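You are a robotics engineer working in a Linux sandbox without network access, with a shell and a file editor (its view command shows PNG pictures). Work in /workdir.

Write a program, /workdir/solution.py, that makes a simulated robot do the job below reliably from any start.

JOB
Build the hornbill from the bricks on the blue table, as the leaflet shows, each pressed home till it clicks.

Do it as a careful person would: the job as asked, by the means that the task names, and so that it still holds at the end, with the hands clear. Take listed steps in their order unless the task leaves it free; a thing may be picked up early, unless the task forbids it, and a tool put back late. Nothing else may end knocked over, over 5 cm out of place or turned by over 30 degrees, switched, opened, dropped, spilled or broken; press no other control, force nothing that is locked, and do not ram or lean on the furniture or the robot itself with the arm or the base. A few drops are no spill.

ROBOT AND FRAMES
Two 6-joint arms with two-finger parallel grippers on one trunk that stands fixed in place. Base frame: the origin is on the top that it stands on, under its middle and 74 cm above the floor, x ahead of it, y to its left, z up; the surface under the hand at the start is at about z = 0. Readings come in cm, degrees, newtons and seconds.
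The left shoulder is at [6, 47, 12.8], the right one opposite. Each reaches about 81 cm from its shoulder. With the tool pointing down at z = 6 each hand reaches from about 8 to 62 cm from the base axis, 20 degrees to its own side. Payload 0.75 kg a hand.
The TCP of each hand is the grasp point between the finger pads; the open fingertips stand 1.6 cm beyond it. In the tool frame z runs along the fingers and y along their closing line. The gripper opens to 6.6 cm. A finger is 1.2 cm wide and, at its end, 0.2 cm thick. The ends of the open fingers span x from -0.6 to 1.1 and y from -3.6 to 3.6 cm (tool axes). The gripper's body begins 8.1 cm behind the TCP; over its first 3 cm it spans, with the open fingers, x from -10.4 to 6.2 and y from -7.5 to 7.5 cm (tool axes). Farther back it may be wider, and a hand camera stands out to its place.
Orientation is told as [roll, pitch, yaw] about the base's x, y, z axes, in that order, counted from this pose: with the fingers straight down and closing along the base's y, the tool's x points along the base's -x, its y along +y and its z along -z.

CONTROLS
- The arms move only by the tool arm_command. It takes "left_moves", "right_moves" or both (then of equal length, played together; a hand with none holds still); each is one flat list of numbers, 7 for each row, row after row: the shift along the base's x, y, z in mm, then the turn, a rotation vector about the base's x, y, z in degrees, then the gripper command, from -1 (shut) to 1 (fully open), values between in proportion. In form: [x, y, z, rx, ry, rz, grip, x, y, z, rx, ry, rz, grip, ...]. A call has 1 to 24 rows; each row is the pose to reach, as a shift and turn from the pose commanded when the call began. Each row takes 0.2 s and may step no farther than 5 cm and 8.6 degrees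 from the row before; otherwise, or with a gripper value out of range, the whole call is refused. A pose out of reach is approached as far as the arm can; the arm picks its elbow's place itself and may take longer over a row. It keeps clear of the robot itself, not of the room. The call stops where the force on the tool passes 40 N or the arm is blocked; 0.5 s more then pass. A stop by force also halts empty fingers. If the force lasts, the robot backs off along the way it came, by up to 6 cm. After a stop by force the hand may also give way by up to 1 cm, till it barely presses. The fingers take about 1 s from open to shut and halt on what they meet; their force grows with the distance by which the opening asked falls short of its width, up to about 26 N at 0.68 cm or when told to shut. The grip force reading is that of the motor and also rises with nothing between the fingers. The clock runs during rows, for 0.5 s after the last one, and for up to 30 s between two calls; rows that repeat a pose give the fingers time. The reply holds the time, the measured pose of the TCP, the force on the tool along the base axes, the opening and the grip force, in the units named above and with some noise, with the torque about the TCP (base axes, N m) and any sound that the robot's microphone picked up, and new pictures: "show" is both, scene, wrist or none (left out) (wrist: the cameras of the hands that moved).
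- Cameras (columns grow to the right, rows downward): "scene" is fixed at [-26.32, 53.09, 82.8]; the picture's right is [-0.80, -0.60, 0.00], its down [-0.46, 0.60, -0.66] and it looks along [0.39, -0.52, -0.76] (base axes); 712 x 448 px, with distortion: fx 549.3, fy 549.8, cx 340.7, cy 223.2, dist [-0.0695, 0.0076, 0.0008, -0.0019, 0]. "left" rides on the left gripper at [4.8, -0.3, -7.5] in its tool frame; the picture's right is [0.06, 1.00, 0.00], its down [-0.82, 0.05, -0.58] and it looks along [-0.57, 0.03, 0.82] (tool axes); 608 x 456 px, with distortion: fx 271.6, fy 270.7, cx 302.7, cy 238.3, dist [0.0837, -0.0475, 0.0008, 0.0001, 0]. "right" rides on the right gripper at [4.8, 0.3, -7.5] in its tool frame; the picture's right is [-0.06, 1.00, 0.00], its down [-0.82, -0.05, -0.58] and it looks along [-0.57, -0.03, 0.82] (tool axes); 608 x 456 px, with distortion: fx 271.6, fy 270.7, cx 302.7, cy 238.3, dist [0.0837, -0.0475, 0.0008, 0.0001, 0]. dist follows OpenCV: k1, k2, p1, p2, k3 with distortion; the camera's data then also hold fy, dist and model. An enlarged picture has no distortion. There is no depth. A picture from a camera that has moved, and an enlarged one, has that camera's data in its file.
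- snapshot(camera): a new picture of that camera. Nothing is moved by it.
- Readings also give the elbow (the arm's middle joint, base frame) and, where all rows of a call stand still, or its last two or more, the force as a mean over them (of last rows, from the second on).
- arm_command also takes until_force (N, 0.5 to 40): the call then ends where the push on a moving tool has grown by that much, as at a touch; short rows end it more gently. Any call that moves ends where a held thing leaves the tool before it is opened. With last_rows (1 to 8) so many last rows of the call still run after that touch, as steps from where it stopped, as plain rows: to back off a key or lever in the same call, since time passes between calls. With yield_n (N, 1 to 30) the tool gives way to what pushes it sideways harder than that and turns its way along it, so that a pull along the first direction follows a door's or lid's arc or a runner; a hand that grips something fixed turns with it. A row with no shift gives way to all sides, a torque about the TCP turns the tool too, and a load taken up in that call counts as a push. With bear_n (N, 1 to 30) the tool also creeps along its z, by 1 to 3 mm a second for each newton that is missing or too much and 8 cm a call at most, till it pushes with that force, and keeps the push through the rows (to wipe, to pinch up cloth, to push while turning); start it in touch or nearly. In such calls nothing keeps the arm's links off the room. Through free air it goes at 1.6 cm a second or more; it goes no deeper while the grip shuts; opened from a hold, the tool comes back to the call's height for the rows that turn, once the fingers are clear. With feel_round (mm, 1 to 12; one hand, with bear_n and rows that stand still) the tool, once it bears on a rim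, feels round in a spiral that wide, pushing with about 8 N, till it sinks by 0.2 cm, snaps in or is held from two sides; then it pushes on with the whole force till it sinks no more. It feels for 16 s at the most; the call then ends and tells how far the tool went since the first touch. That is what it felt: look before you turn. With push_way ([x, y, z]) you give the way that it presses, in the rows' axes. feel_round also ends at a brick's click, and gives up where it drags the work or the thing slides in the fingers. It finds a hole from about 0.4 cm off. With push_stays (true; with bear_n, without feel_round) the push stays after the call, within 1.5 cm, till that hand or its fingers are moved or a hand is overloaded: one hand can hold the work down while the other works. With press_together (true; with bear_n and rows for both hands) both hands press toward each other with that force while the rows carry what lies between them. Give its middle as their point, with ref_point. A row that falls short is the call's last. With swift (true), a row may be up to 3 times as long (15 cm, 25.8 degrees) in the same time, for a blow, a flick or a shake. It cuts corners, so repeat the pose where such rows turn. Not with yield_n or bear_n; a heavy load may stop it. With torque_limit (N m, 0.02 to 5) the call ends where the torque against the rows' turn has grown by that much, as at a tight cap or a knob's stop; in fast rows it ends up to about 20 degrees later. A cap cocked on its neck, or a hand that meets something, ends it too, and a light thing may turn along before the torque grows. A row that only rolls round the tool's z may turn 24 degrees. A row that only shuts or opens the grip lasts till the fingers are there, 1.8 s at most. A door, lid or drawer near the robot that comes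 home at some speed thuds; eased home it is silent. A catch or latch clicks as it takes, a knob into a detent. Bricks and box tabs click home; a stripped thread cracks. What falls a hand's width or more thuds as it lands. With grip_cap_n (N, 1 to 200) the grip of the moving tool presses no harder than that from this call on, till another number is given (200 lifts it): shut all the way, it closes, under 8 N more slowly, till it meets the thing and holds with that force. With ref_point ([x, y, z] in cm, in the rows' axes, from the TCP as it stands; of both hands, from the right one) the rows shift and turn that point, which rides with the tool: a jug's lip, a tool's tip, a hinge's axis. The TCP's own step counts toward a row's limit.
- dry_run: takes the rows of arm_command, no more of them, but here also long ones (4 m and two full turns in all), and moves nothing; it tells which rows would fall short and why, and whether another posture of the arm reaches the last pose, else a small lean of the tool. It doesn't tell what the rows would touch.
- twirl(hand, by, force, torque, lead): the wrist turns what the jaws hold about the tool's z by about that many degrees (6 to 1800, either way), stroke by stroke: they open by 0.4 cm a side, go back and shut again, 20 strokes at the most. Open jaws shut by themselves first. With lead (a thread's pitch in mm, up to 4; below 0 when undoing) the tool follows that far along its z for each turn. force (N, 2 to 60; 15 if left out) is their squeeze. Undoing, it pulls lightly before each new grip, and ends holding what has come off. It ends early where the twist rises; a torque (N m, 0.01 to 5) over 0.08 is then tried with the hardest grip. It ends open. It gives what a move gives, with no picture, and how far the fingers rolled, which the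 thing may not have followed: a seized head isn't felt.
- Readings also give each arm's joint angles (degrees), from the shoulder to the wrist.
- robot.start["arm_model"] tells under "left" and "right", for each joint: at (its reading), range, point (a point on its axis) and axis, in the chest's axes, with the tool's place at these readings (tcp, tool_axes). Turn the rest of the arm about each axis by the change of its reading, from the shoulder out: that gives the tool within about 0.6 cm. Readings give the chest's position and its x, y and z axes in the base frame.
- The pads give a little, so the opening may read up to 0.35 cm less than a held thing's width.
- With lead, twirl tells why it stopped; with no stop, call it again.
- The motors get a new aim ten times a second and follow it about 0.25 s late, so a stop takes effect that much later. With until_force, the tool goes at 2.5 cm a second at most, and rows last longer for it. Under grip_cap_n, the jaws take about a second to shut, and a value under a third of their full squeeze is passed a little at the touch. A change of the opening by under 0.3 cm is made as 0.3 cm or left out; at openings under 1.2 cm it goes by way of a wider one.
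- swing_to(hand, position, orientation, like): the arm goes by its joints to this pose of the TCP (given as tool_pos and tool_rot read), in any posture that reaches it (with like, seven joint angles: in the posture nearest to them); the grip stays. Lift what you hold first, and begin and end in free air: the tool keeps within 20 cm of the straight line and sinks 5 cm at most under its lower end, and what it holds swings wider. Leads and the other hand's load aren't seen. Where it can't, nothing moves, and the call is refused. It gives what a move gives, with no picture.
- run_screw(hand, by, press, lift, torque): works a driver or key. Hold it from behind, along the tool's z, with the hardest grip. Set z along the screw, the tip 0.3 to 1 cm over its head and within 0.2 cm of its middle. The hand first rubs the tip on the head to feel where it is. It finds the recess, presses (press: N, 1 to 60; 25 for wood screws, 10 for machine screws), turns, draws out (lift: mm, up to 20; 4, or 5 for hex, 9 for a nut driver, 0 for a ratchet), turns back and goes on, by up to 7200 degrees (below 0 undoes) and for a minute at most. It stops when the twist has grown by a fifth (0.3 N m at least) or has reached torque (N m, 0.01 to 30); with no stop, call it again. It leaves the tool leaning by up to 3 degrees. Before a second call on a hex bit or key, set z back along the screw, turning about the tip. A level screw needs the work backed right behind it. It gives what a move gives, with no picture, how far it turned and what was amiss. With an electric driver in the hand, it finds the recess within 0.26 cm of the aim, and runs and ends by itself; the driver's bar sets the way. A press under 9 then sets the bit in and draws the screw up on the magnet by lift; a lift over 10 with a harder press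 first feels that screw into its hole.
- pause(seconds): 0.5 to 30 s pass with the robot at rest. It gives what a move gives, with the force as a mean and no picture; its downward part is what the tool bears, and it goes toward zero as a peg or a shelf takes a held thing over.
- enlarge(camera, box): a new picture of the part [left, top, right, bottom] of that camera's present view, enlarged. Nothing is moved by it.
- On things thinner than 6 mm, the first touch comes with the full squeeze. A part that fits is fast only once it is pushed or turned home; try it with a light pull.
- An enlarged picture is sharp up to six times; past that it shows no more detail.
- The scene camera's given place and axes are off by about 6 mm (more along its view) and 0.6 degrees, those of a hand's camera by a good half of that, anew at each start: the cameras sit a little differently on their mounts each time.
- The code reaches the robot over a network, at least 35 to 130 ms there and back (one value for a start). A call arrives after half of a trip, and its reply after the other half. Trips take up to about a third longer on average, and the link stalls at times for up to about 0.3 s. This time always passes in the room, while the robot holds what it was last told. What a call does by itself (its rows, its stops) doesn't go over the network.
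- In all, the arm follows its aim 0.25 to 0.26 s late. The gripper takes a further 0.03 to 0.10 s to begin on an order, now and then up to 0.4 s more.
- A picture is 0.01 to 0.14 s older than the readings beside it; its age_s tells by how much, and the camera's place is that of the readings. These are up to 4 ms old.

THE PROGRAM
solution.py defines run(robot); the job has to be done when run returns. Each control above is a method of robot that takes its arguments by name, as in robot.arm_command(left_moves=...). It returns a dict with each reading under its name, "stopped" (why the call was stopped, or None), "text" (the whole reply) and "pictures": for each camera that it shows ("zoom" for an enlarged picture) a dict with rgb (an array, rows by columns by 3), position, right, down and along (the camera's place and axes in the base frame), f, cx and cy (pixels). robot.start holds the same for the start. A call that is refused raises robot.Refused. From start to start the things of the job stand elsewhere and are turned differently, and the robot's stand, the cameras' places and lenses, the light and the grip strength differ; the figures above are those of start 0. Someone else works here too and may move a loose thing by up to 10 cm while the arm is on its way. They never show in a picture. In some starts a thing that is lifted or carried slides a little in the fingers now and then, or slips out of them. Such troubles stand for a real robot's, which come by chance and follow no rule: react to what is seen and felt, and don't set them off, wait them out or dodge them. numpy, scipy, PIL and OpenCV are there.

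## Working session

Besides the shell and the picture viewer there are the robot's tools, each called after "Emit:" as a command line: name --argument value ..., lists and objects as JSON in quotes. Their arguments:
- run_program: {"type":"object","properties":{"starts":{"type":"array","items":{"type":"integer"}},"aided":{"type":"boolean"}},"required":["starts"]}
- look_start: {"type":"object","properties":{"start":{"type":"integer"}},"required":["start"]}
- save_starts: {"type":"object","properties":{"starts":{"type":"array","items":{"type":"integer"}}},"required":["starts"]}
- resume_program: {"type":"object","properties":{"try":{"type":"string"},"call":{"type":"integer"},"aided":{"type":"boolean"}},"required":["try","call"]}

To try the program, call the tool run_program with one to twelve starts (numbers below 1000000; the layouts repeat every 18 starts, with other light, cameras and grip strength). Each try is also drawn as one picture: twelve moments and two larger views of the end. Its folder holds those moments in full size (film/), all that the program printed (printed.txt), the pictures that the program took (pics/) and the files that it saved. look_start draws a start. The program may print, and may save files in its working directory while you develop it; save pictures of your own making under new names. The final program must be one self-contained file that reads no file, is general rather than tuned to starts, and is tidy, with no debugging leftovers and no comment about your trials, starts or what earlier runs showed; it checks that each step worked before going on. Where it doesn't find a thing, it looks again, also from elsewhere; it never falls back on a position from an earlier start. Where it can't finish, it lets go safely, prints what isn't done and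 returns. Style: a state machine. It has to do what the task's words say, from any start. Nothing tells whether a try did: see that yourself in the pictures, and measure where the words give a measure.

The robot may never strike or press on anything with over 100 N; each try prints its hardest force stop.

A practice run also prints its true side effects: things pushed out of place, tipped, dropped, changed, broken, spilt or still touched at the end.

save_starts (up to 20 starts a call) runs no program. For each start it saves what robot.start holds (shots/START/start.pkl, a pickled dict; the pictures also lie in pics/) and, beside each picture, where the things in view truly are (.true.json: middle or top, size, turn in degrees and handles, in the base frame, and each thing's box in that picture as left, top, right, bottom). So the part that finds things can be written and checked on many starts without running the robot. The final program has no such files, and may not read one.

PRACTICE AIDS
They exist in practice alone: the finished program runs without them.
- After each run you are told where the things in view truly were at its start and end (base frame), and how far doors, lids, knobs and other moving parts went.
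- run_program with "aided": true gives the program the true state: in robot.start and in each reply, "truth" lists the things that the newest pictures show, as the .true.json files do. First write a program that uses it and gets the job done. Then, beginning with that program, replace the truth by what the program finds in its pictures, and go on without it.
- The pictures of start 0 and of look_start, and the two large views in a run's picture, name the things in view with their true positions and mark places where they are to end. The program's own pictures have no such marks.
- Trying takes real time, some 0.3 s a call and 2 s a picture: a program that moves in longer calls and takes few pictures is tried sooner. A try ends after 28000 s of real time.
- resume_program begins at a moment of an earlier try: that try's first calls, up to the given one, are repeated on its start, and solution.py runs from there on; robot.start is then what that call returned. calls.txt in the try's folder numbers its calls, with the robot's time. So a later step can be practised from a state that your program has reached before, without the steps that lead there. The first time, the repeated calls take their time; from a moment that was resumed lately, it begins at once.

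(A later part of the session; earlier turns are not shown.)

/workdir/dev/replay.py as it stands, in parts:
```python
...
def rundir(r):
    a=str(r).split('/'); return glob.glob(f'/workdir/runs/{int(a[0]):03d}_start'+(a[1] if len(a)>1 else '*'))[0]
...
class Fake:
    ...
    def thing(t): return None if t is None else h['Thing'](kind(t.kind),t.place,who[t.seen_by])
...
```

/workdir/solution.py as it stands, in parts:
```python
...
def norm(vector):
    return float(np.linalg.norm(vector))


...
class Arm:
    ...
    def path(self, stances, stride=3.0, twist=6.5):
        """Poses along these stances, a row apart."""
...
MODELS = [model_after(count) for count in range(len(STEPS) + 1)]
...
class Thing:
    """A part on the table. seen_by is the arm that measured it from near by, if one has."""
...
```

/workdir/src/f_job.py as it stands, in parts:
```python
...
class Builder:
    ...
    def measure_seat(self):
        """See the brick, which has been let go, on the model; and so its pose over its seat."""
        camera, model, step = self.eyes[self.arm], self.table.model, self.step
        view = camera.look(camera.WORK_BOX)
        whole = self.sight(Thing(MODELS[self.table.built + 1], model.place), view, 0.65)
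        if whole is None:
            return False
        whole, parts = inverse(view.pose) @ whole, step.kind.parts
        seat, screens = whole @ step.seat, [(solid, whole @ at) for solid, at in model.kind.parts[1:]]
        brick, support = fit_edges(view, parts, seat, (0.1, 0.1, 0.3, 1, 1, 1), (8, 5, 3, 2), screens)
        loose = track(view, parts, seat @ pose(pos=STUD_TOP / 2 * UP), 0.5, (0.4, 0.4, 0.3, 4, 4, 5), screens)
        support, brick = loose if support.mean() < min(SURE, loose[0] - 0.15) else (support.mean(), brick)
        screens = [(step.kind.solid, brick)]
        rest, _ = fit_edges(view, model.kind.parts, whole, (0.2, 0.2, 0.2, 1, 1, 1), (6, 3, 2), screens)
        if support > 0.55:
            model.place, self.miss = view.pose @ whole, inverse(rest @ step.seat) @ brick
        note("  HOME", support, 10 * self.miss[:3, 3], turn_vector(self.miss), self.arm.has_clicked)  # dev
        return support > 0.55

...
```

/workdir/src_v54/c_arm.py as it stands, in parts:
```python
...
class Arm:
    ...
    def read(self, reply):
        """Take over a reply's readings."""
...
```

```bash
cd /workdir && awk '$1>=315 && $1<=338' runs/054_start235/log.txt | cut -c1-200; echo; awk '$1>=175 && $1<=198' runs/054_start240/log.txt | cut -c1-200; cat dev/odd.py | head -60
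```

```text
 316   hold 0.85 [-0.01 -0.00 0.01 0.06 -0.01 -0.04] [-0.13 0.00 0.60]
 316   sight 0.83 [0.00 0.02 -0.01 0.13 -0.01 0.20]
 316   MISS [5.07 -0.53 8.41] [-0.53 0.52 0.12] F [-0.50 -8.10 -0.90] lag [-0.61 0.90 -0.57]
 318   hold 0.83 [-0.03 0.00 0.01 -0.08 -0.66 0.03] [-0.15 0.00 0.61]
 318   sight 0.81 [0.03 0.18 -0.00 -0.11 -0.02 0.02]
 318   MISS [0.40 -1.56 3.62] [0.12 -0.43 -0.12] F [1.50 5.00 9.10] lag [-1.02 0.76 1.69]
 320   hold 0.76 [-0.06 0.00 0.02 0.04 -1.14 -0.07] [-0.20 -0.00 0.63]
 320   sight 0.89 [-0.03 0.05 -0.02 -0.06 -0.04 -0.16]
 320   MISS [1.26 -0.07 2.29] [-0.25 -1.20 -0.07] F [1.30 3.90 8.00] lag [-0.18 -0.65 0.32]
 320 state press right 5
 321   push 10 [0.70 5.10 10.10] 0.09 
 323   hold 0.73 [-0.02 0.03 -0.05 -0.66 -0.90 -0.25] [-0.21 -0.02 0.59]
 323   sight 0.82 [-0.05 -0.21 0.03 0.02 0.06 0.16]
 323   MISS [1.61 0.18 1.15] [0.28 -2.63 0.22] F [0.10 1.70 5.50] lag [-0.43 -2.25 0.08]
 323 state release right 5
 325 state inspect right 5
 326   sight 0.73 [0.84 0.25 -0.01 0.14 0.07 -0.39]
 328   sight 0.78 [0.84 0.30 0.05 0.37 0.20 -0.48]
 328 state dropped right 5
 330 state view_model right 5
 333 seen right green base plate [0.00 0.00 0.00] 0.64 [15.26 4.92 -0.20] 103.86 0.22
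 333 learn green base plate [0.94 0.37 -0.76] lean [1.96 -3.31 0.00] 0.42
 333 state view_seat right 5
 334   ON SEAT 0.85 [-0.48 0.27 0.63] [-0.75 0.99 0.17]
 334 state tamp right 5

 175   hold 0.93 [-0.00 -0.00 0.00 -0.03 0.04 0.03] [-0.29 0.01 0.58]
 175   sight 0.83 [0.06 -0.02 0.15 -0.41 0.64 0.07]
 175   MISS [7.68 2.81 36.34] [1.14 -0.58 -0.25] F [0.40 0.70 1.80] lag [1.51 3.13 -2.53]
 175 learn green base plate [0.10 0.01 -0.00] lean [-1.73 -1.32 0.00] -0.21
 177   hold 0.91 [-0.01 -0.00 0.02 0.01 0.13 0.06] [-0.30 0.01 0.60]
 177   sight 0.85 [-0.03 0.03 -0.05 0.05 -0.14 -0.10]
 177   MISS [3.89 -0.71 7.97] [-0.15 -0.00 0.19] F [0.80 -0.20 1.30] lag [-2.75 0.02 -1.27]
 179   hold 0.92 [0.03 0.01 -0.05 -0.10 -0.06 -0.02] [-0.27 0.01 0.55]
 179   sight 0.83 [-0.06 0.01 0.01 0.03 -0.12 -0.23]
 179   MISS [0.24 0.03 3.25] [0.14 0.26 -0.05] F [-1.40 -0.70 2.90] lag [0.43 -0.26 0.99]
 179 state press right 3
 180   push 10 [0.20 0.40 8.80] 0.22 
 181   push 15 [-0.10 2.50 10.40] 0.01 
 183   hold 0.90 [-0.02 -0.01 0.02 0.25 -0.02 0.14] [-0.29 0.02 0.58]
 183   sight 0.86 [-0.04 -0.15 -0.01 -0.09 -0.05 0.36]
 183   MISS [0.36 -0.18 -0.07] [-0.45 0.41 -0.05] F [-2.50 -2.10 4.30] lag [-0.46 -1.34 0.01]
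 183 state release right 3
 185 state inspect right 3
 186   sight 0.87 [-0.17 -0.83 -0.00 0.16 0.24 -0.74]
 188   sight 0.88 [-0.17 -0.84 0.04 0.18 0.36 -0.55]
 188 state dropped right 3
 190 state view_model right 3
 193 seen right green base plate [0.00 0.00 0.00] 0.67 [29.08 -7.02 -0.04] 168.73 0.21
 193 learn green base plate [-0.19 -1.01 -0.27] lean [-1.62 -1.15 0.00] -0.17
 193 state view_seat right 3
 194   ON SEAT 0.86 [1.25 0.84 -1.46] [-0.12 0.45 0.18]
 194 state tamp right 3
"""odd.py RUN: the steps of a run that went otherwise than plainly"""
import sys,glob,re,subprocess
for d in sorted(glob.glob(f'/workdir/runs/{int(sys.argv[1]):03d}_start*')):
    s=d.split('start')[-1]
    out=subprocess.run(['python','/workdir/dev/sum.py',sys.argv[1],s],capture_output=True,text=True).stdout.splitlines()
    for l in out:
        odd=any(k in l for k in('HALT','DROP','back_off','!','view_brick','recover','WALL','INWAY','TIP','Trace')) or l.count('SURV')>(1 if 'step 1:' in l else 0) or l.count('TAMP')>1 or '........' in l or l.count('fit')>2 or l.count('app')>3
        if odd: print(s,l[:330])
    L=open(d+'/log.txt').read().splitlines()
    low=[l.split()[0]+':'+l.split()[1]+l.split()[2] for l in L if len(l.split())>2 and l.split()[1] in('sight','hold') and float(l.split()[2])<0.62]
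    if low: print(s,'low',' '.join(low[:12]))
```

```bash
cd /workdir && cat > dev/relshift.py <<'EOF'
"""relshift.py RUNS...: how far the model moved at release"""
import sys,glob,re
import numpy as np
for run in sys.argv[1:]:
    out=[]
    for d in sorted(glob.glob(f'/workdir/runs/{int(run):03d}_start*')):
        try: L=open(d+'/log.txt').read().splitlines()
        except: continue
        for i,l in enumerate(L):
            if 'state release' in l:
                near=any('NEARER' in x for x in L[i:i+3])
                for x in L[i+1:i+6]:
                    if ' sight ' in x:
                        v=[float(t) for t in re.search(r'\[(.*?)\]',x).group(1).split()]
                        if not near: out.append((np.hypot(*v[:2]),d.split('start')[-1],l.split()[0],l.split()[-1]))
                        break
    a=np.array([o[0] for o in out])
    if len(a):
        print(run,len(a),np.histogram(a,[0,.1,.2,.3,.4,.5,.6,.7,.8,.9,1.2,9])[0], [(round(o[0],2),)+o[1:] for o in out if o[0]>0.6])
EOF
python dev/relshift.py 42 44 47 48 51 52 53 54
```

```text
42 107 [94  6  2  2  1  0  1  1  0  0  0] [(np.float64(0.78), '160', '406', '5'), (np.float64(0.64), '164', '101', '1')]
44 106 [89  5  5  1  2  1  2  1  0  0  0] [(np.float64(0.66), '169', '357', '5'), (np.float64(0.67), '174', '268', '3'), (np.float64(0.77), '178', '91', '0')]
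47 107 [101   3   0   0   1   0   0   1   1   0   0] [(np.float64(0.78), '182', '105', '1'), (np.float64(0.87), '182', '157', '2')]
48 107 [91  6  2  3  1  1  1  1  1  0  0] [(np.float64(0.66), '191', '193', '2'), (np.float64(0.81), '193', '208', '3'), (np.float64(0.77), '198', '158', '2')]
51 35 [33  1  0  0  0  0  0  0  1  0  0] [(np.float64(0.89), '207', '225', '3')]
52 107 [95  7  1  0  0  2  0  2  0  0  0] [(np.float64(0.7), '212', '280', '3'), (np.float64(0.75), '219', '373', '5')]
53 104 [95  4  1  1  0  1  1  0  1  0  0] [(np.float64(0.68), '228', '303', '4'), (np.float64(0.84), '229', '190', '3')]
54 107 [92  7  1  0  1  1  1  1  3  0  0] [(np.float64(0.62), '213', '286', '4'), (np.float64(0.8), '229', '319', '5'), (np.float64(0.76), '230', '272', '3'), (np.float64(0.88), '235', '323', '5'), (np.float64(0.85), '240', '183', '3')]
```

```bash
cd /workdir && cat dev/replay.py; cat src/b_fit.py | sed -n 90,160p; cat build.sh; cat dev/lint.py
```

```text
"""replay(run, upto): run that try's own solution.py on its recorded replies; returns (globals, builder, last view pictures)"""
import glob,pickle,sys,os,cv2,numpy as np
np.set_printoptions(precision=2, suppress=True, linewidth=170)
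class Stop(BaseException): pass
def rundir(r):
    a=str(r).split('/'); return glob.glob(f'/workdir/runs/{int(a[0]):03d}_start'+(a[1] if len(a)>1 else '*'))[0]
def load(r):
    d=rundir(r); start,calls=pickle.load(open(d+'/calls.pkl','rb'))
    files=[f for f in sorted(glob.glob(d+'/pics/*.png'),key=lambda f:int(os.path.basename(f).split('_')[0])) if not os.path.basename(f).startswith('000')]
    k=0; pic={}
    for n,(name,kw,rep) in enumerate(calls,1):
        for p in rep['pictures']: pic[n]=files[k]; k+=1
    return start,calls,pic
class Fake:
    class Refused(Exception): pass
    def __init__(s,r,upto):
        s.start,s.calls,s.pic=load(r); s.n=0; s.upto=upto
    def __getattr__(s,name):
        def call(**k):
            if s.n>=s.upto or s.n>=len(s.calls): raise Stop
            nm,kw,rep=s.calls[s.n]; s.n+=1
            assert nm==name,(s.n,nm,name)
            for p in rep['pictures']: rep['pictures'][p]['rgb']=cv2.imread(s.pic[s.n])[:,:,::-1].copy()
            return rep
        return call
def replay(r,upto,src=None,talk=False):
    """stops just before call upto+1 ... with the picture of call upto+1 given by picture(r,upto+1)"""
    g={}; code=open(src or rundir(r)+'/solution.py').read().split('# ---- dev only')[0]
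    exec(compile(code,'sol','exec'),g); fk=Fake(r,upto)
    g['note']=(lambda *a: print(fk.n,*[np.round(x,2) if isinstance(x,(np.ndarray,float)) else x for x in a])) if talk else (lambda *a:None)
    full=open(src or rundir(r)+'/solution.py').read()
    if '# fake slips' in full: exec(full[full.index('SEED,K0='):],g)
    b=g['Builder'](fk)
    try: b.run()
    except Stop: pass
    fk.upto=10**9
    return g,b,fk
def current(b,g):
    """a builder of the present src with the state of b"""
    h={}; exec(compile(''.join(open(f).read() for f in sorted(glob.glob('/workdir/src/*.py'))),'new','exec'),h)
    h['note']=lambda *a: print('   ',b.robot.n,*[np.round(x,2) if isinstance(x,(np.ndarray,float)) else x for x in a])
    n=h['Builder'](b.robot); who={None:None,b.scene:n.scene,**dict(zip(b.arms,n.arms))}
    def kind(k):
        if k in g['MODELS']: return h['MODELS'][g['MODELS'].index(k)]
        u=h['BRICKS'][g['BRICKS'].index(k.upright)]; return u if k.upright is k else u.tipped()[k.upright.tipped().index(k)]
    def thing(t): return None if t is None else h['Thing'](kind(t.kind),t.place,who[t.seen_by])
    for a,o in zip(n.arms,b.arms): a.__dict__.update(o.__dict__); n.eyes[a].mount=b.eyes[o].mount
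    n.scene.first.pose=b.scene.first.pose; t,o=n.table,b.table
    t.bricks,t.model,t.leaflet,t.built=[thing(x) for x in o.bricks],thing(o.model),o.leaflet,o.built
    n.arm=who[b.arm]; n.brick=t.bricks[o.bricks.index(b.brick)] if b.brick in o.bricks else thing(b.brick)
    n.grip,n.hold,n.miss,n.surveyed=b.grip,b.hold,b.miss,b.surveyed
    return h,n
if __name__=='__main__':   # pictures of calls: replay.py run out cols width call call ...
    _,_,pic=load(sys.argv[1]); ims=[]; cols,w=int(sys.argv[3]),int(sys.argv[4])
    ns=[]
    for a in sys.argv[5:]:
        if '-' in a: lo,hi=map(int,a.split('-')); ns+=[n for n in pic if lo<=n<=hi]
        else: ns.append(int(a))
    for n in ns:
        im=cv2.imread(pic[n]); im=cv2.resize(im,(w,w*3//4),interpolation=cv2.INTER_AREA); cv2.putText(im,str(n),(4,16),0,0.55,(0,0,255),1,cv2.LINE_AA); ims.append(im)
    while len(ims)%cols: ims.append(np.zeros_like(ims[0]))
    cv2.imwrite(sys.argv[2],np.vstack([np.hstack(ims[i:i+cols]) for i in range(0,len(ims),cols)]))
    scaled = normals * view.f / seen[:, 2:]
    pull = np.c_[scaled, -(scaled * seen[:, :2]).sum(1) / seen[:, 2]] @ place[:3, :3]
    return pixels, normals, np.c_[pull, np.radians(np.cross(points, pull))]


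def edge_support(view, place, points, tangents):
    """For each edge point, from 0 to 1, whether the picture has an edge right there."""
    if not len(points):
        return np.zeros(0)
    pixels, normals, _ = edge_pixels(view, place, points, tangents)
    offsets = np.array([-2.5, -0.8, 0, 0.8, 2.5])
    strength = view.edge_strength(pixels[:, None] + offsets[:, None] * normals[:, None], normals)
    here = strength[:, 1:4].max(1)
    ridge = (here / (strength[:, [0, 4]].max(1) + 1e-6)).clip(0, 1.2) / 1.2
    return here ** 2 / (here ** 2 + 2.5 ** 2) * ridge ** 2


def fit_edges(view, parts, place, slack, reach=(8, 4, 2.5), screens=()):
    """Refine a body's pose in the camera's frame.

    slack tells how far it may be from place: three shifts (cm) and three turns (degrees) in
    its own axes. reach lists the search widths in pixels. Gives the pose and the edges' support.
    """
    anchor = place
    stiffness = np.diag(1 / np.square(np.asarray(slack, float)))
    for width in reach:
        points, tangents = visible_edges(view, parts, place, screens)
        if len(points) < 12:
            return place, np.zeros(1)
        pixels, normals, rates = edge_pixels(view, place, points, tangents)
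        offsets = np.arange(-np.ceil(1.6 * width) - 1, np.ceil(1.6 * width) + 1.1, 0.5)
        strength = view.edge_strength(pixels[:, None] + offsets[:, None] * normals[:, None], normals)
        before, here, after = strength[:, :-2], strength[:, 1:-1], strength[:, 2:]
        weight = np.where((here > before) & (here >= after), here ** 2 / (here ** 2 + 3.0 ** 2), 0)
        spots = offsets[1:-1] + 0.25 * (after - before) / np.maximum(2 * here - before - after, 1e-6)
        best = np.argsort(-weight, axis=1)[:, :8]
        weight, spots = np.take_along_axis(weight, best, 1), np.take_along_axis(spots, best, 1)
        off = inverse(anchor) @ place
        off = np.r_[off[:3, 3], turn_vector(off)]
        step = np.zeros(6)
        for sigma in np.geomspace(0.6 * width, max(0.7, 0.2 * width), 10):
            misses = spots - (rates @ step)[:, None]
            votes = weight * np.exp(-0.5 * (misses / sigma) ** 2)
            total = votes.sum(1)
            miss = (votes * misses).sum(1) / (total + 1e-9)
            trust = total / (total + 0.25) / (6 * sigma ** 2)
            normal = (rates.T * trust) @ rates + stiffness
            step += np.linalg.solve(normal, rates.T @ (trust * miss) - stiffness @ (off + step))
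        place = place @ pose(turn(step[3:]), step[:3])
    return place, edge_support(view, place, points, tangents)


def slide_search(view, parts, place, width, screens=(), count=1):
    """Poses to which the body comes when its edges slide over the picture to where they fit."""
    points, tangents = visible_edges(view, parts, place, screens)
    if len(points) < 12:
        return []
    every = max(1, len(points) // 260)
    pixels, normals, _ = edge_pixels(view, place, points[::every], tangents[::every])
    stride = max(1.5, width / 20)
    line = np.arange(-width, width + 0.1, stride)
    shifts = np.stack(np.meshgrid(line, line), -1).reshape(-1, 2)
    strength = view.edge_strength(pixels[:, None] + shifts[None], normals)
    score = (strength ** 2 / (strength ** 2 + 3.0 ** 2)).mean(0).reshape(len(line), -1).astype(np.float32)
    peaks = np.flatnonzero(score >= cv2.dilate(score, np.ones((5, 5))))
    peaks = peaks[np.argsort(-score.ravel()[peaks])[:count]]
    middle = carry(place, points.mean(0))
    moves = [view.rays(view.pixels(middle) + shifts[k]) * middle[2] - middle for k in peaks]
    return [(float(score.ravel()[k]), pose(pos=move) @ place) for k, move in zip(peaks, moves)]
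#!/bin/bash
# ./build.sh [final | fake SEED K0]
cd /workdir
if [ "$1" = final ]; then cat src/*.py | grep -v '# dev$' > solution.py; else cat src/*.py dev/head.py > solution.py; fi
if [ "$1" = fake ]; then echo "SEED,K0=$2,$3" >> solution.py; cat dev/fake.py >> solution.py; fi
python -c "import ast;ast.parse(open('solution.py').read())"; wc -l solution.py
import ast,re,collections
src=open('/workdir/solution.py').read(); tree=ast.parse(src)
names=collections.Counter(re.findall(r'[A-Za-z_]\w*',re.sub(r'#.*','',src)))
for n in ast.walk(tree):
    if isinstance(n,(ast.FunctionDef,ast.ClassDef)) and names[n.name]<2 and not n.name.startswith('__') and n.name!='run': print('unused def',n.name)
    if isinstance(n,ast.Attribute) and isinstance(n.ctx,ast.Store) and not any(isinstance(m,ast.Attribute) and m.attr==n.attr and isinstance(m.ctx,ast.Load) for m in ast.walk(tree)): print('attr never read',n.attr)
    if isinstance(n,ast.FunctionDef):
        loads={m.id for m in ast.walk(n) if isinstance(m,ast.Name) and isinstance(m.ctx,ast.Load)}
        stores={m.id for m in ast.walk(n) if isinstance(m,ast.Name) and isinstance(m.ctx,ast.Store)}|{a.arg for a in n.args.args}
        for s in stores-loads-{'_','self'}: print('unused local',n.name,s)
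for n in tree.body:
    if isinstance(n,ast.Assign):
        for t in ast.walk(n.targets[0]):
            if isinstance(t,ast.Name) and names[t.id]<2: print('unused const',t.id)
L=src.split('\n'); print('long lines',[(i+1,len(l)) for i,l in enumerate(L) if len(l)>120])
print('no docstring:',[n.name for n in ast.walk(tree) if isinstance(n,(ast.FunctionDef,ast.ClassDef)) and not ast.get_docstring(n) and n.end_lineno-n.lineno>7 and n.name!='__init__'])
print([l for l in L if 'note(' in l or 'dev' in l.split('#')[-1] and '#' in l])
```

```bash
cd /workdir && sed -n 1,60p src/d_find.py | head -5; grep -n "def track" -A22 src/*.py; cat > dev/t_width.py <<'EOF'
"""t_width.py RUN/START...: the look after a release, at both search widths"""
import sys,re
sys.path.insert(0,'/workdir/dev')
from replay import *
for r in sys.argv[1:]:
    g={}; full=open(rundir(r)+'/solution.py').read()
    exec(compile(full.split('# ---- dev only')[0],'sol','exec'),g); fk=Fake(r,10**9); g['note']=lambda *a:None
    B=g['Builder']; old=B.sight; norm=np.linalg.norm
    def sight(self,thing,view,width,screens=(),least=0.5):
        a=old(self,thing,view,width,screens,least)
        if sys._getframe(1).f_code.co_name=='measure_seat':
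            b=old(self,thing,view,0.85,screens,least)
            f=lambda p: None if p is None else g['step_between'](thing.place,p)[[0,1,5]]
            if (a is None)!=(b is None) or (a is not None and norm(a[:3,3]-b[:3,3])>0.03): print(r,fk.n,f(a),f(b),flush=True)
            cnt[0]+=1
        return a
    cnt=[0]; B.sight=sight
    try: B(fk).run()
    except Stop: pass
    print(r,'looks',cnt[0],flush=True)
EOF
(timeout 560 python dev/t_width.py 54/229 54/235 54/213 > /tmp/w1.txt 2>&1 &  timeout 560 python dev/t_width.py 54/240 54/230 54/233 > /tmp/w2.txt 2>&1; wait); cat /tmp/w1.txt /tmp/w2.txt
```

```text
# ----------------------------------------------------------------------------
# Finding things on the table
# ----------------------------------------------------------------------------
src/d_find.py:216:def track(view, parts, place, width, slack=(0.6, 0.6, 0.6, 2, 2, 4), screens=()):
src/d_find.py-217-    """The support and pose (in the camera's frame) of a body that lies within width (cm) of place."""
src/d_find.py-218-    slid = slide_search(view, parts, place, width * view.f[0] / place[2, 3], screens, count=3)
src/d_find.py-219-    results = []
src/d_find.py-220-    for start, reach in [(place, (5, 3, 2, 2))] + [(start, (12, 8, 6, 4, 2.5, 2)) for _, start in [(0, place)] + slid]:
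src/d_find.py-221-        found, support = fit_edges(view, parts, start, slack, reach, screens)
src/d_find.py-222-        support = support.sum() / max(len(support), 50)            # a few edges fit anywhere
src/d_find.py-223-        doubt = 0.04 * norm(found[:3, 3] - place[:3, 3]) + 0.06 * angle_between(found[:3, 2], place[:3, 2]) / slack[3]
src/d_find.py-224-        results.append((support - doubt, support, found))
src/d_find.py-225-    return max(results, key=lambda result: result[0])[1:]
src/d_find.py-226-
src/d_find.py-227-
src/d_find.py-228-def share_in_view(view, kind, place):
src/d_find.py-229-    outline = cv2.convexHull(view.pixels(carry(place, kind.hull)).astype(np.float32))
src/d_find.py-230-    return np.count_nonzero(outline_mask(view, [kind.hull], place) & view.valid) / max(cv2.contourArea(outline), 1)
src/d_find.py-231-
src/d_find.py-232-
src/d_find.py-233-def share_explained(view, blob, kind, place):
src/d_find.py-234-    """How many of the edges inside a blob are this kind's own."""
src/d_find.py-235-    slopes, inner = view.slopes(), cv2.erode(blob.mask.view(np.uint8), disc(4)) > 0
src/d_find.py-236-    edges = inner & (slopes[..., 0] + slopes[..., 2] > 30)
src/d_find.py-237-    u, v = np.rint(view.pixels(carry(place, visible_edges(view, kind.parts, place)[0]))).astype(int).T
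src/d_find.py-238-    own = np.zeros(inner.shape, np.uint8)
54/229 322 None [ 0.08 -0.8  -0.2 ]
54/229 324 None [ 0.04 -0.8  -0.21]
The hornbill is built.
54/229 looks 19
54/235 326 None [ 0.84  0.24 -0.39]
54/235 328 None [ 0.84  0.3  -0.48]
The hornbill is built.
54/235 looks 19
The hornbill is built.
54/213 looks 18
54/240 186 None [-0.17 -0.83 -0.74]
54/240 188 None [-0.17 -0.84 -0.54]
The hornbill is built.
54/240 looks 19
The hornbill is built.
54/230 looks 18
The hornbill is built.
54/233 looks 18
```

```bash
cd /workdir && python - <<'EOF'
import sys; sys.path.insert(0,'dev')
p='src/f_job.py'; s=open(p).read()
a="""        whole = self.sight(Thing(MODELS[self.table.built + 1], model.place), view, 0.65)
"""
b="""        whole = self.sight(Thing(MODELS[self.table.built + 1], model.place), view, 0.85)   # it may follow a finger
"""
assert s.count(a)==1
open(p,'w').write(s.replace(a,b))
EOF
./build.sh final && python dev/lint.py && cp -r src src_v55 && cp solution.py dev/final_run55.py && sed -n 1,60p solution.py && grep -n "open(\|pickle\|truth\|import " solution.py
```

```text
2000 solution.py
long lines []
no docstring: []
[]
"""Build the hornbill from the bricks on the table.

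The scene camera tells roughly where the parts are. The hands' cameras tell exactly, by fitting the edges of the
known shapes to enlarged pictures. Builder, at the end of this file, is the state machine; for each of the
leaflet's steps it goes

    choose > view_model > approach > grasp > deliver > fit_on > press > release > inspect > tamp > inspect

A brick that stands badly for its seat is first put down elsewhere (put_down), and one that is missing is searched
for (dropped, view_seat, look_round, survey, view_brick). A step counts as done when the brick has been heard to
click or is seen to sit home.
"""
import copy
from functools import cache
from itertools import product

import cv2
import numpy as np
from scipy.spatial.transform import Rotation

# ----------------------------------------------------------------------------
# Poses (4 x 4 matrices, centimetres, degrees)
# ----------------------------------------------------------------------------

UP = np.array([0.0, 0.0, 1.0])
FINGERS_DOWN = np.diag([-1.0, 1.0, -1.0])


def pose(rot=None, pos=(0, 0, 0)):
    out = np.eye(4)
    if rot is not None:
        out[:3, :3] = rot
    out[:3, 3] = pos
    return out


def turn(vector):
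    return Rotation.from_rotvec(np.asarray(vector, float), degrees=True).as_matrix()


def turn_vector(rot):
    return Rotation.from_matrix(rot[:3, :3]).as_rotvec(degrees=True)


def flat_pose(x, y, yaw, z=0.0):
    return pose(turn([0, 0, yaw]), (x, y, z))


def inverse(a):
    return pose(a[:3, :3].T, -a[:3, :3].T @ a[:3, 3])


def carry(a, points):
    return np.asarray(points, float) @ a[:3, :3].T + a[:3, 3]


def yaw_of(a):
    return float(np.degrees(np.arctan2(a[1, 0], a[0, 0])))


13:import copy
14:from functools import cache
15:from itertools import product
17:import cv2
18:import numpy as np
19:from scipy.spatial.transform import Rotation
```

Emit:
run_program --starts '[242,243,244,245,246,247,248,249,250,251,252,253]'

```text
start 242: the program ran to its end; ended at 868 s after 592 calls; force stops 0; side effects: none; picture: runs/055_start242/film.png
truly, at the start (base frame, cm): green base plate middle [26.1, 9.5, 0.5], turned -88.0 degrees; brown two-by-four brick middle [24.6, -31.7, 1.2], turned -32.0 degrees; white two-by-two sloped brick middle [21.9, 26.1, 1.2], turned -47.0 degrees; white two-by-three brick middle [12.4, -0.4, 1.2], turned -135.0 degrees; black two-by-two sloped brick middle [21.0, -9.9, 1.2], turned 126.0 degrees; black two-by-two brick middle [33.2, 19.6, 1.2], turned 144.0 degrees; black two-by-two sloped brick middle [35.2, 31.8, 1.2], turned -102.0 degrees; black two-by-two brick middle [36.7, -32.9, 1.2], turned 104.0 degrees; yellow two-by-three sloped brick middle [26.4, -23.0, 1.2], turned -98.0 degrees; red two-by-two sloped brick middle [14.2, 14.3, 1.2], turned 3.0 degrees; leaflet middle [58.9, 2.0, 13.3], turned -78.0 degrees
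truly, at the end (base frame, cm): green base plate middle [23.9, 14.3, 0.5], turned -90.0 degrees; brown two-by-four brick middle [23.9, 14.3, 1.8], turned 90.0 degrees; white two-by-two sloped brick middle [24.0, 9.5, 1.8], turned -90.0 degrees; white two-by-three brick middle [23.9, 15.1, 3.7], turned -90.0 degrees; black two-by-two sloped brick middle [23.9, 12.7, 5.7], turned -90.0 degrees; black two-by-two brick middle [23.9, 15.9, 5.7], turned -180.0 degrees; black two-by-two sloped brick middle [24.0, 11.1, 3.7], turned -90.0 degrees; black two-by-two brick middle [24.0, 14.3, 7.6], turned -90.0 degrees; yellow two-by-three sloped brick middle [23.9, 18.3, 7.6], turned 90.0 degrees; red two-by-two sloped brick middle [24.0, 15.9, 9.5], turned -90.0 degrees
The hornbill is built.

start 243: the program ran to its end; ended at 674 s after 475 calls; force stops 0; side effects: none; picture: runs/055_start243/film.png
truly, at the start (base frame, cm): green base plate middle [39.3, -6.1, 0.5], turned 124.0 degrees; brown two-by-four brick middle [23.3, -19.8, 1.2], turned 108.0 degrees; white two-by-two sloped brick middle [17.4, -0.4, 1.2], turned -141.0 degrees; white two-by-three brick middle [40.1, -23.0, 1.2], turned 174.0 degrees; black two-by-two sloped brick middle [19.1, 8.4, 1.2], turned -75.0 degrees; black two-by-two brick middle [26.2, 12.7, 1.2], turned 8.0 degrees; black two-by-two sloped brick middle [27.2, -3.1, 1.2], turned -95.0 degrees; black two-by-two brick middle [18.3, -29.0, 1.2], turned -126.0 degrees; yellow two-by-three sloped brick middle [28.8, 2.4, 1.2], turned 178.0 degrees; red two-by-two sloped brick middle [32.5, 25.2, 1.2], turned 73.0 degrees; leaflet middle [62.2, 6.5, 13.3], turned -92.0 degrees
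truly, at the end (base frame, cm): green base plate middle [36.8, -9.1, 0.5], turned 124.0 degrees; brown two-by-four brick middle [36.8, -9.1, 1.8], turned 124.0 degrees; white two-by-two sloped brick middle [39.5, -13.1, 1.8], turned -56.0 degrees; white two-by-three brick middle [36.4, -8.5, 3.7], turned 124.0 degrees; black two-by-two sloped brick middle [37.7, -10.5, 5.7], turned -56.0 degrees; black two-by-two brick middle [36.8, -9.1, 7.6], turned -56.0 degrees; black two-by-two sloped brick middle [38.6, -11.8, 3.7], turned -56.0 degrees; yellow two-by-three sloped brick middle [34.6, -5.8, 7.6], turned 124.0 degrees; red two-by-two sloped brick middle [35.9, -7.8, 9.5], turned -56.0 degrees
The hornbill is built.

start 244: the program ran to its end; ended at 864 s after 594 calls; force stops 0; side effects: none; picture: runs/055_start244/film.png
truly, at the start (base frame, cm): green base plate middle [19.1, -8.2, 0.5], turned 20.0 degrees; brown two-by-four brick middle [19.5, -29.4, 1.2], turned 45.0 degrees; white two-by-two sloped brick middle [29.1, 2.8, 1.2], turned -97.0 degrees; white two-by-three brick middle [38.6, 0.1, 1.2], turned -76.0 degrees; black two-by-two sloped brick middle [32.3, 24.2, 1.2], turned 45.0 degrees; black two-by-two brick middle [24.4, 43.4, 1.2], turned -76.0 degrees; black two-by-two sloped brick middle [29.7, 9.1, 1.2], turned 31.0 degrees; black two-by-two brick middle [21.6, 15.0, 1.2], turned -44.0 degrees; yellow two-by-three sloped brick middle [16.6, 1.7, 1.2], turned -174.0 degrees; red two-by-two sloped brick middle [24.5, 27.6, 1.2], turned -41.0 degrees; leaflet middle [58.0, 10.0, 13.3], turned -85.0 degrees
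truly, at the end (base frame, cm): green base plate middle [18.1, -11.5, 0.5], turned 22.0 degrees; brown two-by-four brick middle [18.1, -11.5, 1.8], turned 22.0 degrees; white two-by-two sloped brick middle [13.6, -13.2, 1.8], turned -158.0 degrees; white two-by-three brick middle [18.8, -11.2, 3.7], turned -158.0 degrees; black two-by-two sloped brick middle [16.6, -12.1, 5.7], turned -158.0 degrees; black two-by-two brick middle [18.1, -11.5, 7.6], turned 111.0 degrees; black two-by-two sloped brick middle [15.1, -12.6, 3.7], turned -158.0 degrees; black two-by-two brick middle [19.6, -10.9, 5.7], turned -68.0 degrees; yellow two-by-three sloped brick middle [21.8, -10.0, 7.6], turned 21.0 degrees; red two-by-two sloped brick middle [19.6, -10.9, 9.5], turned -158.0 degrees
The hornbill is built.

start 245: the program ran to its end; ended at 756 s after 511 calls; force stops 0; side effects: none; picture: runs/055_start245/film.png
truly, at the start (base frame, cm): green base plate middle [27.4, 9.2, 0.5], turned 6.0 degrees; brown two-by-four brick middle [18.4, -21.5, 1.2], turned -105.0 degrees; white two-by-two sloped brick middle [30.6, 22.3, 1.2], turned 41.0 degrees; white two-by-three brick middle [45.7, -25.6, 1.2], turned -27.0 degrees; black two-by-two sloped brick middle [30.3, 45.2, 1.2], turned -80.0 degrees; black two-by-two brick middle [5.6, 12.9, 1.2], turned -15.0 degrees; black two-by-two sloped brick middle [30.4, -0.8, 1.2], turned -6.0 degrees; black two-by-two brick middle [18.5, -13.5, 1.2], turned -151.0 degrees; yellow two-by-three sloped brick middle [33.8, -19.4, 1.2], turned -56.0 degrees; red two-by-two sloped brick middle [17.2, 31.3, 1.2], turned -45.0 degrees; leaflet middle [53.9, 0.4, 13.3], turned -86.0 degrees
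truly, at the end (base frame, cm): green base plate middle [26.3, 11.6, 0.5], turned 3.0 degrees; brown two-by-four brick middle [26.3, 11.6, 1.8], turned -177.0 degrees; white two-by-two sloped brick middle [21.5, 11.3, 1.8], turned -177.0 degrees; white two-by-three brick middle [27.1, 11.6, 3.7], turned -177.0 degrees; black two-by-two sloped brick middle [23.1, 11.4, 3.7], turned -177.0 degrees; black two-by-two brick middle [27.9, 11.7, 5.7], turned -177.0 degrees; black two-by-two sloped brick middle [24.7, 11.5, 5.7], turned -177.0 degrees; black two-by-two brick middle [26.3, 11.6, 7.6], turned 3.0 degrees; yellow two-by-three sloped brick middle [30.2, 11.8, 7.6], turned 3.0 degrees; red two-by-two sloped brick middle [27.9, 11.7, 9.5], turned -177.0 degrees
The hornbill is built.

start 246: the program ran to its end; ended at 875 s after 622 calls; force stops 0; side effects: none; picture: runs/055_start246/film.png
truly, at the start (base frame, cm): green base plate middle [16.5, 20.6, 0.5], turned -78.0 degrees; brown two-by-four brick middle [34.1, -29.0, 1.2], turned -100.0 degrees; white two-by-two sloped brick middle [36.0, -1.6, 1.2], turned -97.0 degrees; white two-by-three brick middle [8.1, -14.1, 1.2], turned 55.0 degrees; black two-by-two sloped brick middle [32.4, 26.2, 1.2], turned -109.0 degrees; black two-by-two brick middle [14.7, 4.5, 1.2], turned 164.0 degrees; black two-by-two sloped brick middle [21.7, 1.7, 1.2], turned 17.0 degrees; black two-by-two brick middle [11.9, -34.8, 1.2], turned 7.0 degrees; yellow two-by-three sloped brick middle [23.2, -28.0, 1.2], turned 35.0 degrees; red two-by-two sloped brick middle [15.8, -11.6, 1.2], turned -149.0 degrees; leaflet middle [52.2, -13.0, 13.3], turned -91.0 degrees
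truly, at the end (base frame, cm): green base plate middle [15.1, 24.5, 0.5], turned -82.0 degrees; brown two-by-four brick middle [15.1, 24.5, 1.8], turned -82.0 degrees; white two-by-two sloped brick middle [15.8, 19.8, 1.8], turned -82.0 degrees; white two-by-three brick middle [15.0, 25.3, 3.7], turned 98.0 degrees; black two-by-two sloped brick middle [15.4, 22.9, 5.7], turned -82.0 degrees; black two-by-two brick middle [14.9, 26.1, 5.7], turned 8.0 degrees; black two-by-two sloped brick middle [15.6, 21.3, 3.7], turned -82.0 degrees; black two-by-two brick middle [15.1, 24.5, 7.6], turned -82.0 degrees; yellow two-by-three sloped brick middle [14.6, 28.5, 7.6], turned 98.0 degrees; red two-by-two sloped brick middle [14.9, 26.1, 9.5], turned -82.0 degrees
The hornbill is built.

start 247: the program ran to its end; ended at 700 s after 496 calls; force stops 0; side effects: none; picture: runs/055_start247/film.png
truly, at the start (base frame, cm): green base plate middle [31.7, -4.4, 0.5], turned 176.0 degrees; brown two-by-four brick middle [15.1, -26.3, 1.2], turned 121.0 degrees; white two-by-two sloped brick middle [14.4, 13.9, 1.2], turned 9.0 degrees; white two-by-three brick middle [18.4, -8.8, 1.2], turned -90.0 degrees; black two-by-two sloped brick middle [19.9, 0.2, 1.2], turned 161.0 degrees; black two-by-two brick middle [24.2, 9.7, 1.2], turned -2.0 degrees; black two-by-two sloped brick middle [14.9, 22.7, 1.2], turned -6.0 degrees; black two-by-two brick middle [26.5, -21.4, 1.2], turned 174.0 degrees; yellow two-by-three sloped brick middle [9.3, -13.8, 1.2], turned -24.0 degrees; red two-by-two sloped brick middle [11.4, 4.3, 1.2], turned -26.0 degrees; leaflet middle [57.1, -17.4, 13.3], turned -92.0 degrees
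truly, at the end (base frame, cm): green base plate middle [30.7, -6.9, 0.5], turned 177.0 degrees; brown two-by-four brick middle [30.7, -6.9, 1.8], turned -3.0 degrees; white two-by-two sloped brick middle [25.9, -6.7, 1.8], turned 177.0 degrees; white two-by-three brick middle [31.5, -7.0, 3.7], turned 177.0 degrees; black two-by-two sloped brick middle [27.5, -6.7, 3.7], turned 177.0 degrees; black two-by-two brick middle [30.7, -6.9, 7.6], turned 177.0 degrees; black two-by-two sloped brick middle [29.1, -6.8, 5.7], turned 177.0 degrees; black two-by-two brick middle [32.3, -7.0, 5.7], turned 177.0 degrees; yellow two-by-three sloped brick middle [34.7, -7.1, 7.6], turned -3.0 degrees; red two-by-two sloped brick middle [32.3, -7.0, 9.5], turned 177.0 degrees
The hornbill is built.

start 248: the program ran to its end; ended at 799 s after 545 calls; force stops 0; side effects: none; picture: runs/055_start248/film.png
truly, at the start (base frame, cm): green base plate middle [38.3, 12.4, 0.5], turned -166.0 degrees; brown two-by-four brick middle [10.4, -23.8, 1.2], turned 89.0 degrees; white two-by-two sloped brick middle [24.1, -7.7, 1.2], turned -70.0 degrees; white two-by-three brick middle [27.7, -28.2, 1.2], turned -25.0 degrees; black two-by-two sloped brick middle [31.6, 43.8, 1.2], turned 113.0 degrees; black two-by-two brick middle [40.3, 23.8, 1.2], turned -99.0 degrees; black two-by-two sloped brick middle [15.7, 21.0, 1.2], turned -43.0 degrees; black two-by-two brick middle [16.7, -7.7, 1.2], turned 163.0 degrees; yellow two-by-three sloped brick middle [27.7, -20.1, 1.2], turned -47.0 degrees; red two-by-two sloped brick middle [16.1, 14.0, 1.2], turned 112.0 degrees; leaflet middle [60.0, 6.3, 13.3], turned -95.0 degrees
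truly, at the end (base frame, cm): green base plate middle [36.0, 15.1, 0.5], turned -167.0 degrees; brown two-by-four brick middle [36.0, 15.1, 1.8], turned 13.0 degrees; white two-by-two sloped brick middle [31.3, 14.1, 1.8], turned -167.0 degrees; white two-by-three brick middle [36.8, 15.3, 3.7], turned -167.0 degrees; black two-by-two sloped brick middle [34.5, 14.8, 5.7], turned -167.0 degrees; black two-by-two brick middle [37.6, 15.5, 5.7], turned -167.0 degrees; black two-by-two sloped brick middle [32.9, 14.4, 3.7], turned -167.0 degrees; black two-by-two brick middle [36.0, 15.1, 7.6], turned 103.0 degrees; yellow two-by-three sloped brick middle [39.9, 16.0, 7.6], turned 13.0 degrees; red two-by-two sloped brick middle [37.6, 15.5, 9.5], turned -168.0 degrees
The hornbill is built.

start 249: the program ran to its end; ended at 742 s after 527 calls; force stops 0; side effects: none; picture: runs/055_start249/film.png
truly, at the start (base frame, cm): green base plate middle [31.3, 0.2, 0.5], turned -100.0 degrees; brown two-by-four brick middle [35.6, -42.8, 1.2], turned -118.0 degrees; white two-by-two sloped brick middle [21.1, 4.2, 1.2], turned -114.0 degrees; white two-by-three brick middle [26.9, -39.9, 1.2], turned 175.0 degrees; black two-by-two sloped brick middle [23.6, 22.2, 1.2], turned -107.0 degrees; black two-by-two brick middle [14.7, 9.7, 1.2], turned -97.0 degrees; black two-by-two sloped brick middle [25.8, 13.5, 1.2], turned -167.0 degrees; black two-by-two brick middle [21.8, -16.5, 1.2], turned -32.0 degrees; yellow two-by-three sloped brick middle [16.3, -10.1, 1.2], turned 156.0 degrees; red two-by-two sloped brick middle [41.7, 10.3, 1.2], turned -140.0 degrees; leaflet middle [53.1, -19.8, 13.3], turned -97.0 degrees
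truly, at the end (base frame, cm): green base plate middle [29.0, 3.2, 0.5], turned -101.0 degrees; white two-by-two sloped brick middle [28.1, -1.5, 1.8], turned -101.0 degrees; black two-by-two sloped brick middle [28.4, 0.1, 3.7], turned -101.0 degrees; black two-by-two brick middle [29.0, 3.2, 7.6], turned 169.0 degrees; yellow two-by-three sloped brick middle [29.8, 7.2, 7.6], turned 79.0 degrees; red two-by-two sloped brick middle [29.3, 4.8, 9.5], turned -101.0 degrees
The hornbill is built.

start 250: the program ran to its end; ended at 736 s after 528 calls; force stops 0; side effects: none; picture: runs/055_start250/film.png
truly, at the start (base frame, cm): green base plate middle [14.6, -9.8, 0.5], turned 116.0 degrees; brown two-by-four brick middle [24.7, -29.9, 1.2], turned -22.0 degrees; white two-by-two sloped brick middle [8.5, 3.1, 1.2], turned 82.0 degrees; white two-by-three brick middle [2.3, -31.6, 1.2], turned -86.0 degrees; black two-by-two sloped brick middle [1.6, 20.2, 1.2], turned 104.0 degrees; black two-by-two brick middle [13.3, 27.3, 1.2], turned 128.0 degrees; black two-by-two sloped brick middle [27.1, 3.0, 1.2], turned -117.0 degrees; black two-by-two brick middle [27.5, -6.5, 1.2], turned 170.0 degrees; yellow two-by-three sloped brick middle [0.7, -24.6, 1.2], turned 126.0 degrees; red two-by-two sloped brick middle [5.1, 28.6, 1.2], turned -144.0 degrees; leaflet middle [48.0, -8.9, 13.3], turned -103.0 degrees
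truly, at the end (base frame, cm): green base plate middle [14.8, -14.6, 0.5], turned 120.0 degrees; brown two-by-four brick middle [14.8, -14.6, 1.8], turned -60.0 degrees; white two-by-two sloped brick middle [17.2, -18.8, 1.8], turned -60.0 degrees; white two-by-three brick middle [14.4, -13.9, 3.7], turned -60.0 degrees; black two-by-two sloped brick middle [15.6, -16.0, 5.7], turned -60.0 degrees; black two-by-two brick middle [14.8, -14.6, 7.6], turned 31.0 degrees; black two-by-two sloped brick middle [16.4, -17.4, 3.7], turned -60.0 degrees; black two-by-two brick middle [14.0, -13.2, 5.7], turned -149.0 degrees; yellow two-by-three sloped brick middle [12.7, -11.2, 7.6], turned 121.0 degrees; red two-by-two sloped brick middle [13.9, -13.2, 9.5], turned -59.0 degrees
The hornbill is built.

start 251: the program ran to its end; ended at 811 s after 582 calls; force stops 0; side effects: none; picture: runs/055_start251/film.png
truly, at the start (base frame, cm): green base plate middle [30.5, -4.0, 0.5], turned -45.0 degrees; brown two-by-four brick middle [18.4, -33.0, 1.2], turned -101.0 degrees; white two-by-two sloped brick middle [7.6, 3.9, 1.2], turned -104.0 degrees; white two-by-three brick middle [29.9, -19.1, 1.2], turned 11.0 degrees; black two-by-two sloped brick middle [29.7, 16.3, 1.2], turned -173.0 degrees; black two-by-two brick middle [11.1, 30.9, 1.2], turned -47.0 degrees; black two-by-two sloped brick middle [3.7, 9.5, 1.2], turned -66.0 degrees; black two-by-two brick middle [24.5, -33.0, 1.2], turned -138.0 degrees; yellow two-by-three sloped brick middle [3.5, -20.9, 1.2], turned -65.0 degrees; red two-by-two sloped brick middle [19.4, 7.2, 1.2], turned 97.0 degrees; leaflet middle [53.8, -6.5, 13.3], turned -95.0 degrees
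truly, at the end (base frame, cm): green base plate middle [28.0, -7.6, 0.5], turned -41.0 degrees; brown two-by-four brick middle [28.0, -7.6, 1.8], turned -41.0 degrees; white two-by-two sloped brick middle [31.6, -10.8, 1.8], turned -41.0 degrees; white two-by-three brick middle [27.4, -7.1, 3.7], turned 139.0 degrees; black two-by-two sloped brick middle [30.4, -9.7, 3.7], turned -41.0 degrees; black two-by-two brick middle [28.0, -7.6, 7.6], turned -131.0 degrees; yellow two-by-three sloped brick middle [25.0, -5.0, 7.6], turned 139.0 degrees; red two-by-two sloped brick middle [26.8, -6.6, 9.5], turned -41.0 degrees
The hornbill is built.

start 252: the program ran to its end; ended at 674 s after 458 calls; force stops 0; side effects: none; picture: runs/055_start252/film.png
truly, at the start (base frame, cm): green base plate middle [28.7, -2.1, 0.5], turned -145.0 degrees; brown two-by-four brick middle [38.6, -30.2, 1.2], turned -21.0 degrees; white two-by-three brick middle [12.4, -9.3, 1.2], turned -148.0 degrees; black two-by-two sloped brick middle [9.3, 9.8, 1.2], turned -13.0 degrees; black two-by-two brick middle [2.1, 28.0, 1.2], turned 93.0 degrees; black two-by-two sloped brick middle [20.7, 30.6, 1.2], turned 0.0 degrees; black two-by-two brick middle [22.6, -25.5, 1.2], turned 52.0 degrees; yellow two-by-three sloped brick middle [28.3, 13.9, 1.2], turned -34.0 degrees; red two-by-two sloped brick middle [17.3, 1.5, 1.2], turned -65.0 degrees; leaflet middle [55.6, -4.7, 13.3], turned -90.0 degrees
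truly, at the end (base frame, cm): green base plate middle [27.7, -1.1, 0.5], turned -147.0 degrees; brown two-by-four brick middle [27.7, -1.1, 1.8], turned -147.0 degrees; white two-by-two sloped brick middle [23.7, -3.8, 1.8], turned -147.0 degrees; white two-by-three brick middle [28.4, -0.7, 3.7], turned -147.0 degrees; black two-by-two sloped brick middle [26.4, -2.0, 5.7], turned -147.0 degrees; black two-by-two brick middle [27.7, -1.1, 7.6], turned -57.0 degrees; black two-by-two sloped brick middle [25.1, -2.9, 3.7], turned -147.0 degrees; black two-by-two brick middle [29.1, -0.2, 5.7], turned 33.0 degrees; yellow two-by-three sloped brick middle [31.1, 1.1, 7.6], turned 33.0 degrees; red two-by-two sloped brick middle [29.1, -0.2, 9.5], turned -147.0 degrees
The hornbill is built.

start 253: the program ran to its end; ended at 788 s after 529 calls; force stops 0; side effects: none; picture: runs/055_start253/film.png
truly, at the start (base frame, cm): green base plate middle [13.9, 6.8, 0.5], turned 102.0 degrees; brown two-by-four brick middle [22.2, 23.3, 1.2], turned -127.0 degrees; white two-by-two sloped brick middle [11.4, -31.8, 1.2], turned -163.0 degrees; white two-by-three brick middle [9.4, 18.9, 1.2], turned 134.0 degrees; black two-by-two sloped brick middle [33.9, -1.9, 1.2], turned -149.0 degrees; black two-by-two brick middle [16.8, -26.3, 1.2], turned 176.0 degrees; black two-by-two sloped brick middle [11.7, -20.7, 1.2], turned 11.0 degrees; black two-by-two brick middle [18.1, -12.5, 1.2], turned -133.0 degrees; yellow two-by-three sloped brick middle [14.1, 31.4, 1.2], turned -25.0 degrees; red two-by-two sloped brick middle [6.7, -11.5, 1.2], turned 49.0 degrees
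truly, at the end (base frame, cm): green base plate middle [13.1, 5.8, 0.5], turned 104.0 degrees; brown two-by-four brick middle [13.1, 5.8, 1.8], turned 104.0 degrees; white two-by-two sloped brick middle [14.2, 1.1, 1.8], turned -76.0 degrees; white two-by-three brick middle [12.9, 6.6, 3.7], turned -77.0 degrees; black two-by-two sloped brick middle [13.4, 4.3, 5.7], turned -76.0 degrees; black two-by-two brick middle [12.7, 7.4, 5.7], turned -77.0 degrees; black two-by-two sloped brick middle [13.8, 2.7, 3.7], turned -76.0 degrees; black two-by-two brick middle [13.1, 5.8, 7.6], turned 104.0 degrees; yellow two-by-three sloped brick middle [12.1, 9.7, 7.6], turned 103.0 degrees; red two-by-two sloped brick middle [12.7, 7.4, 9.5], turned -76.0 degrees
The hornbill is built.
```

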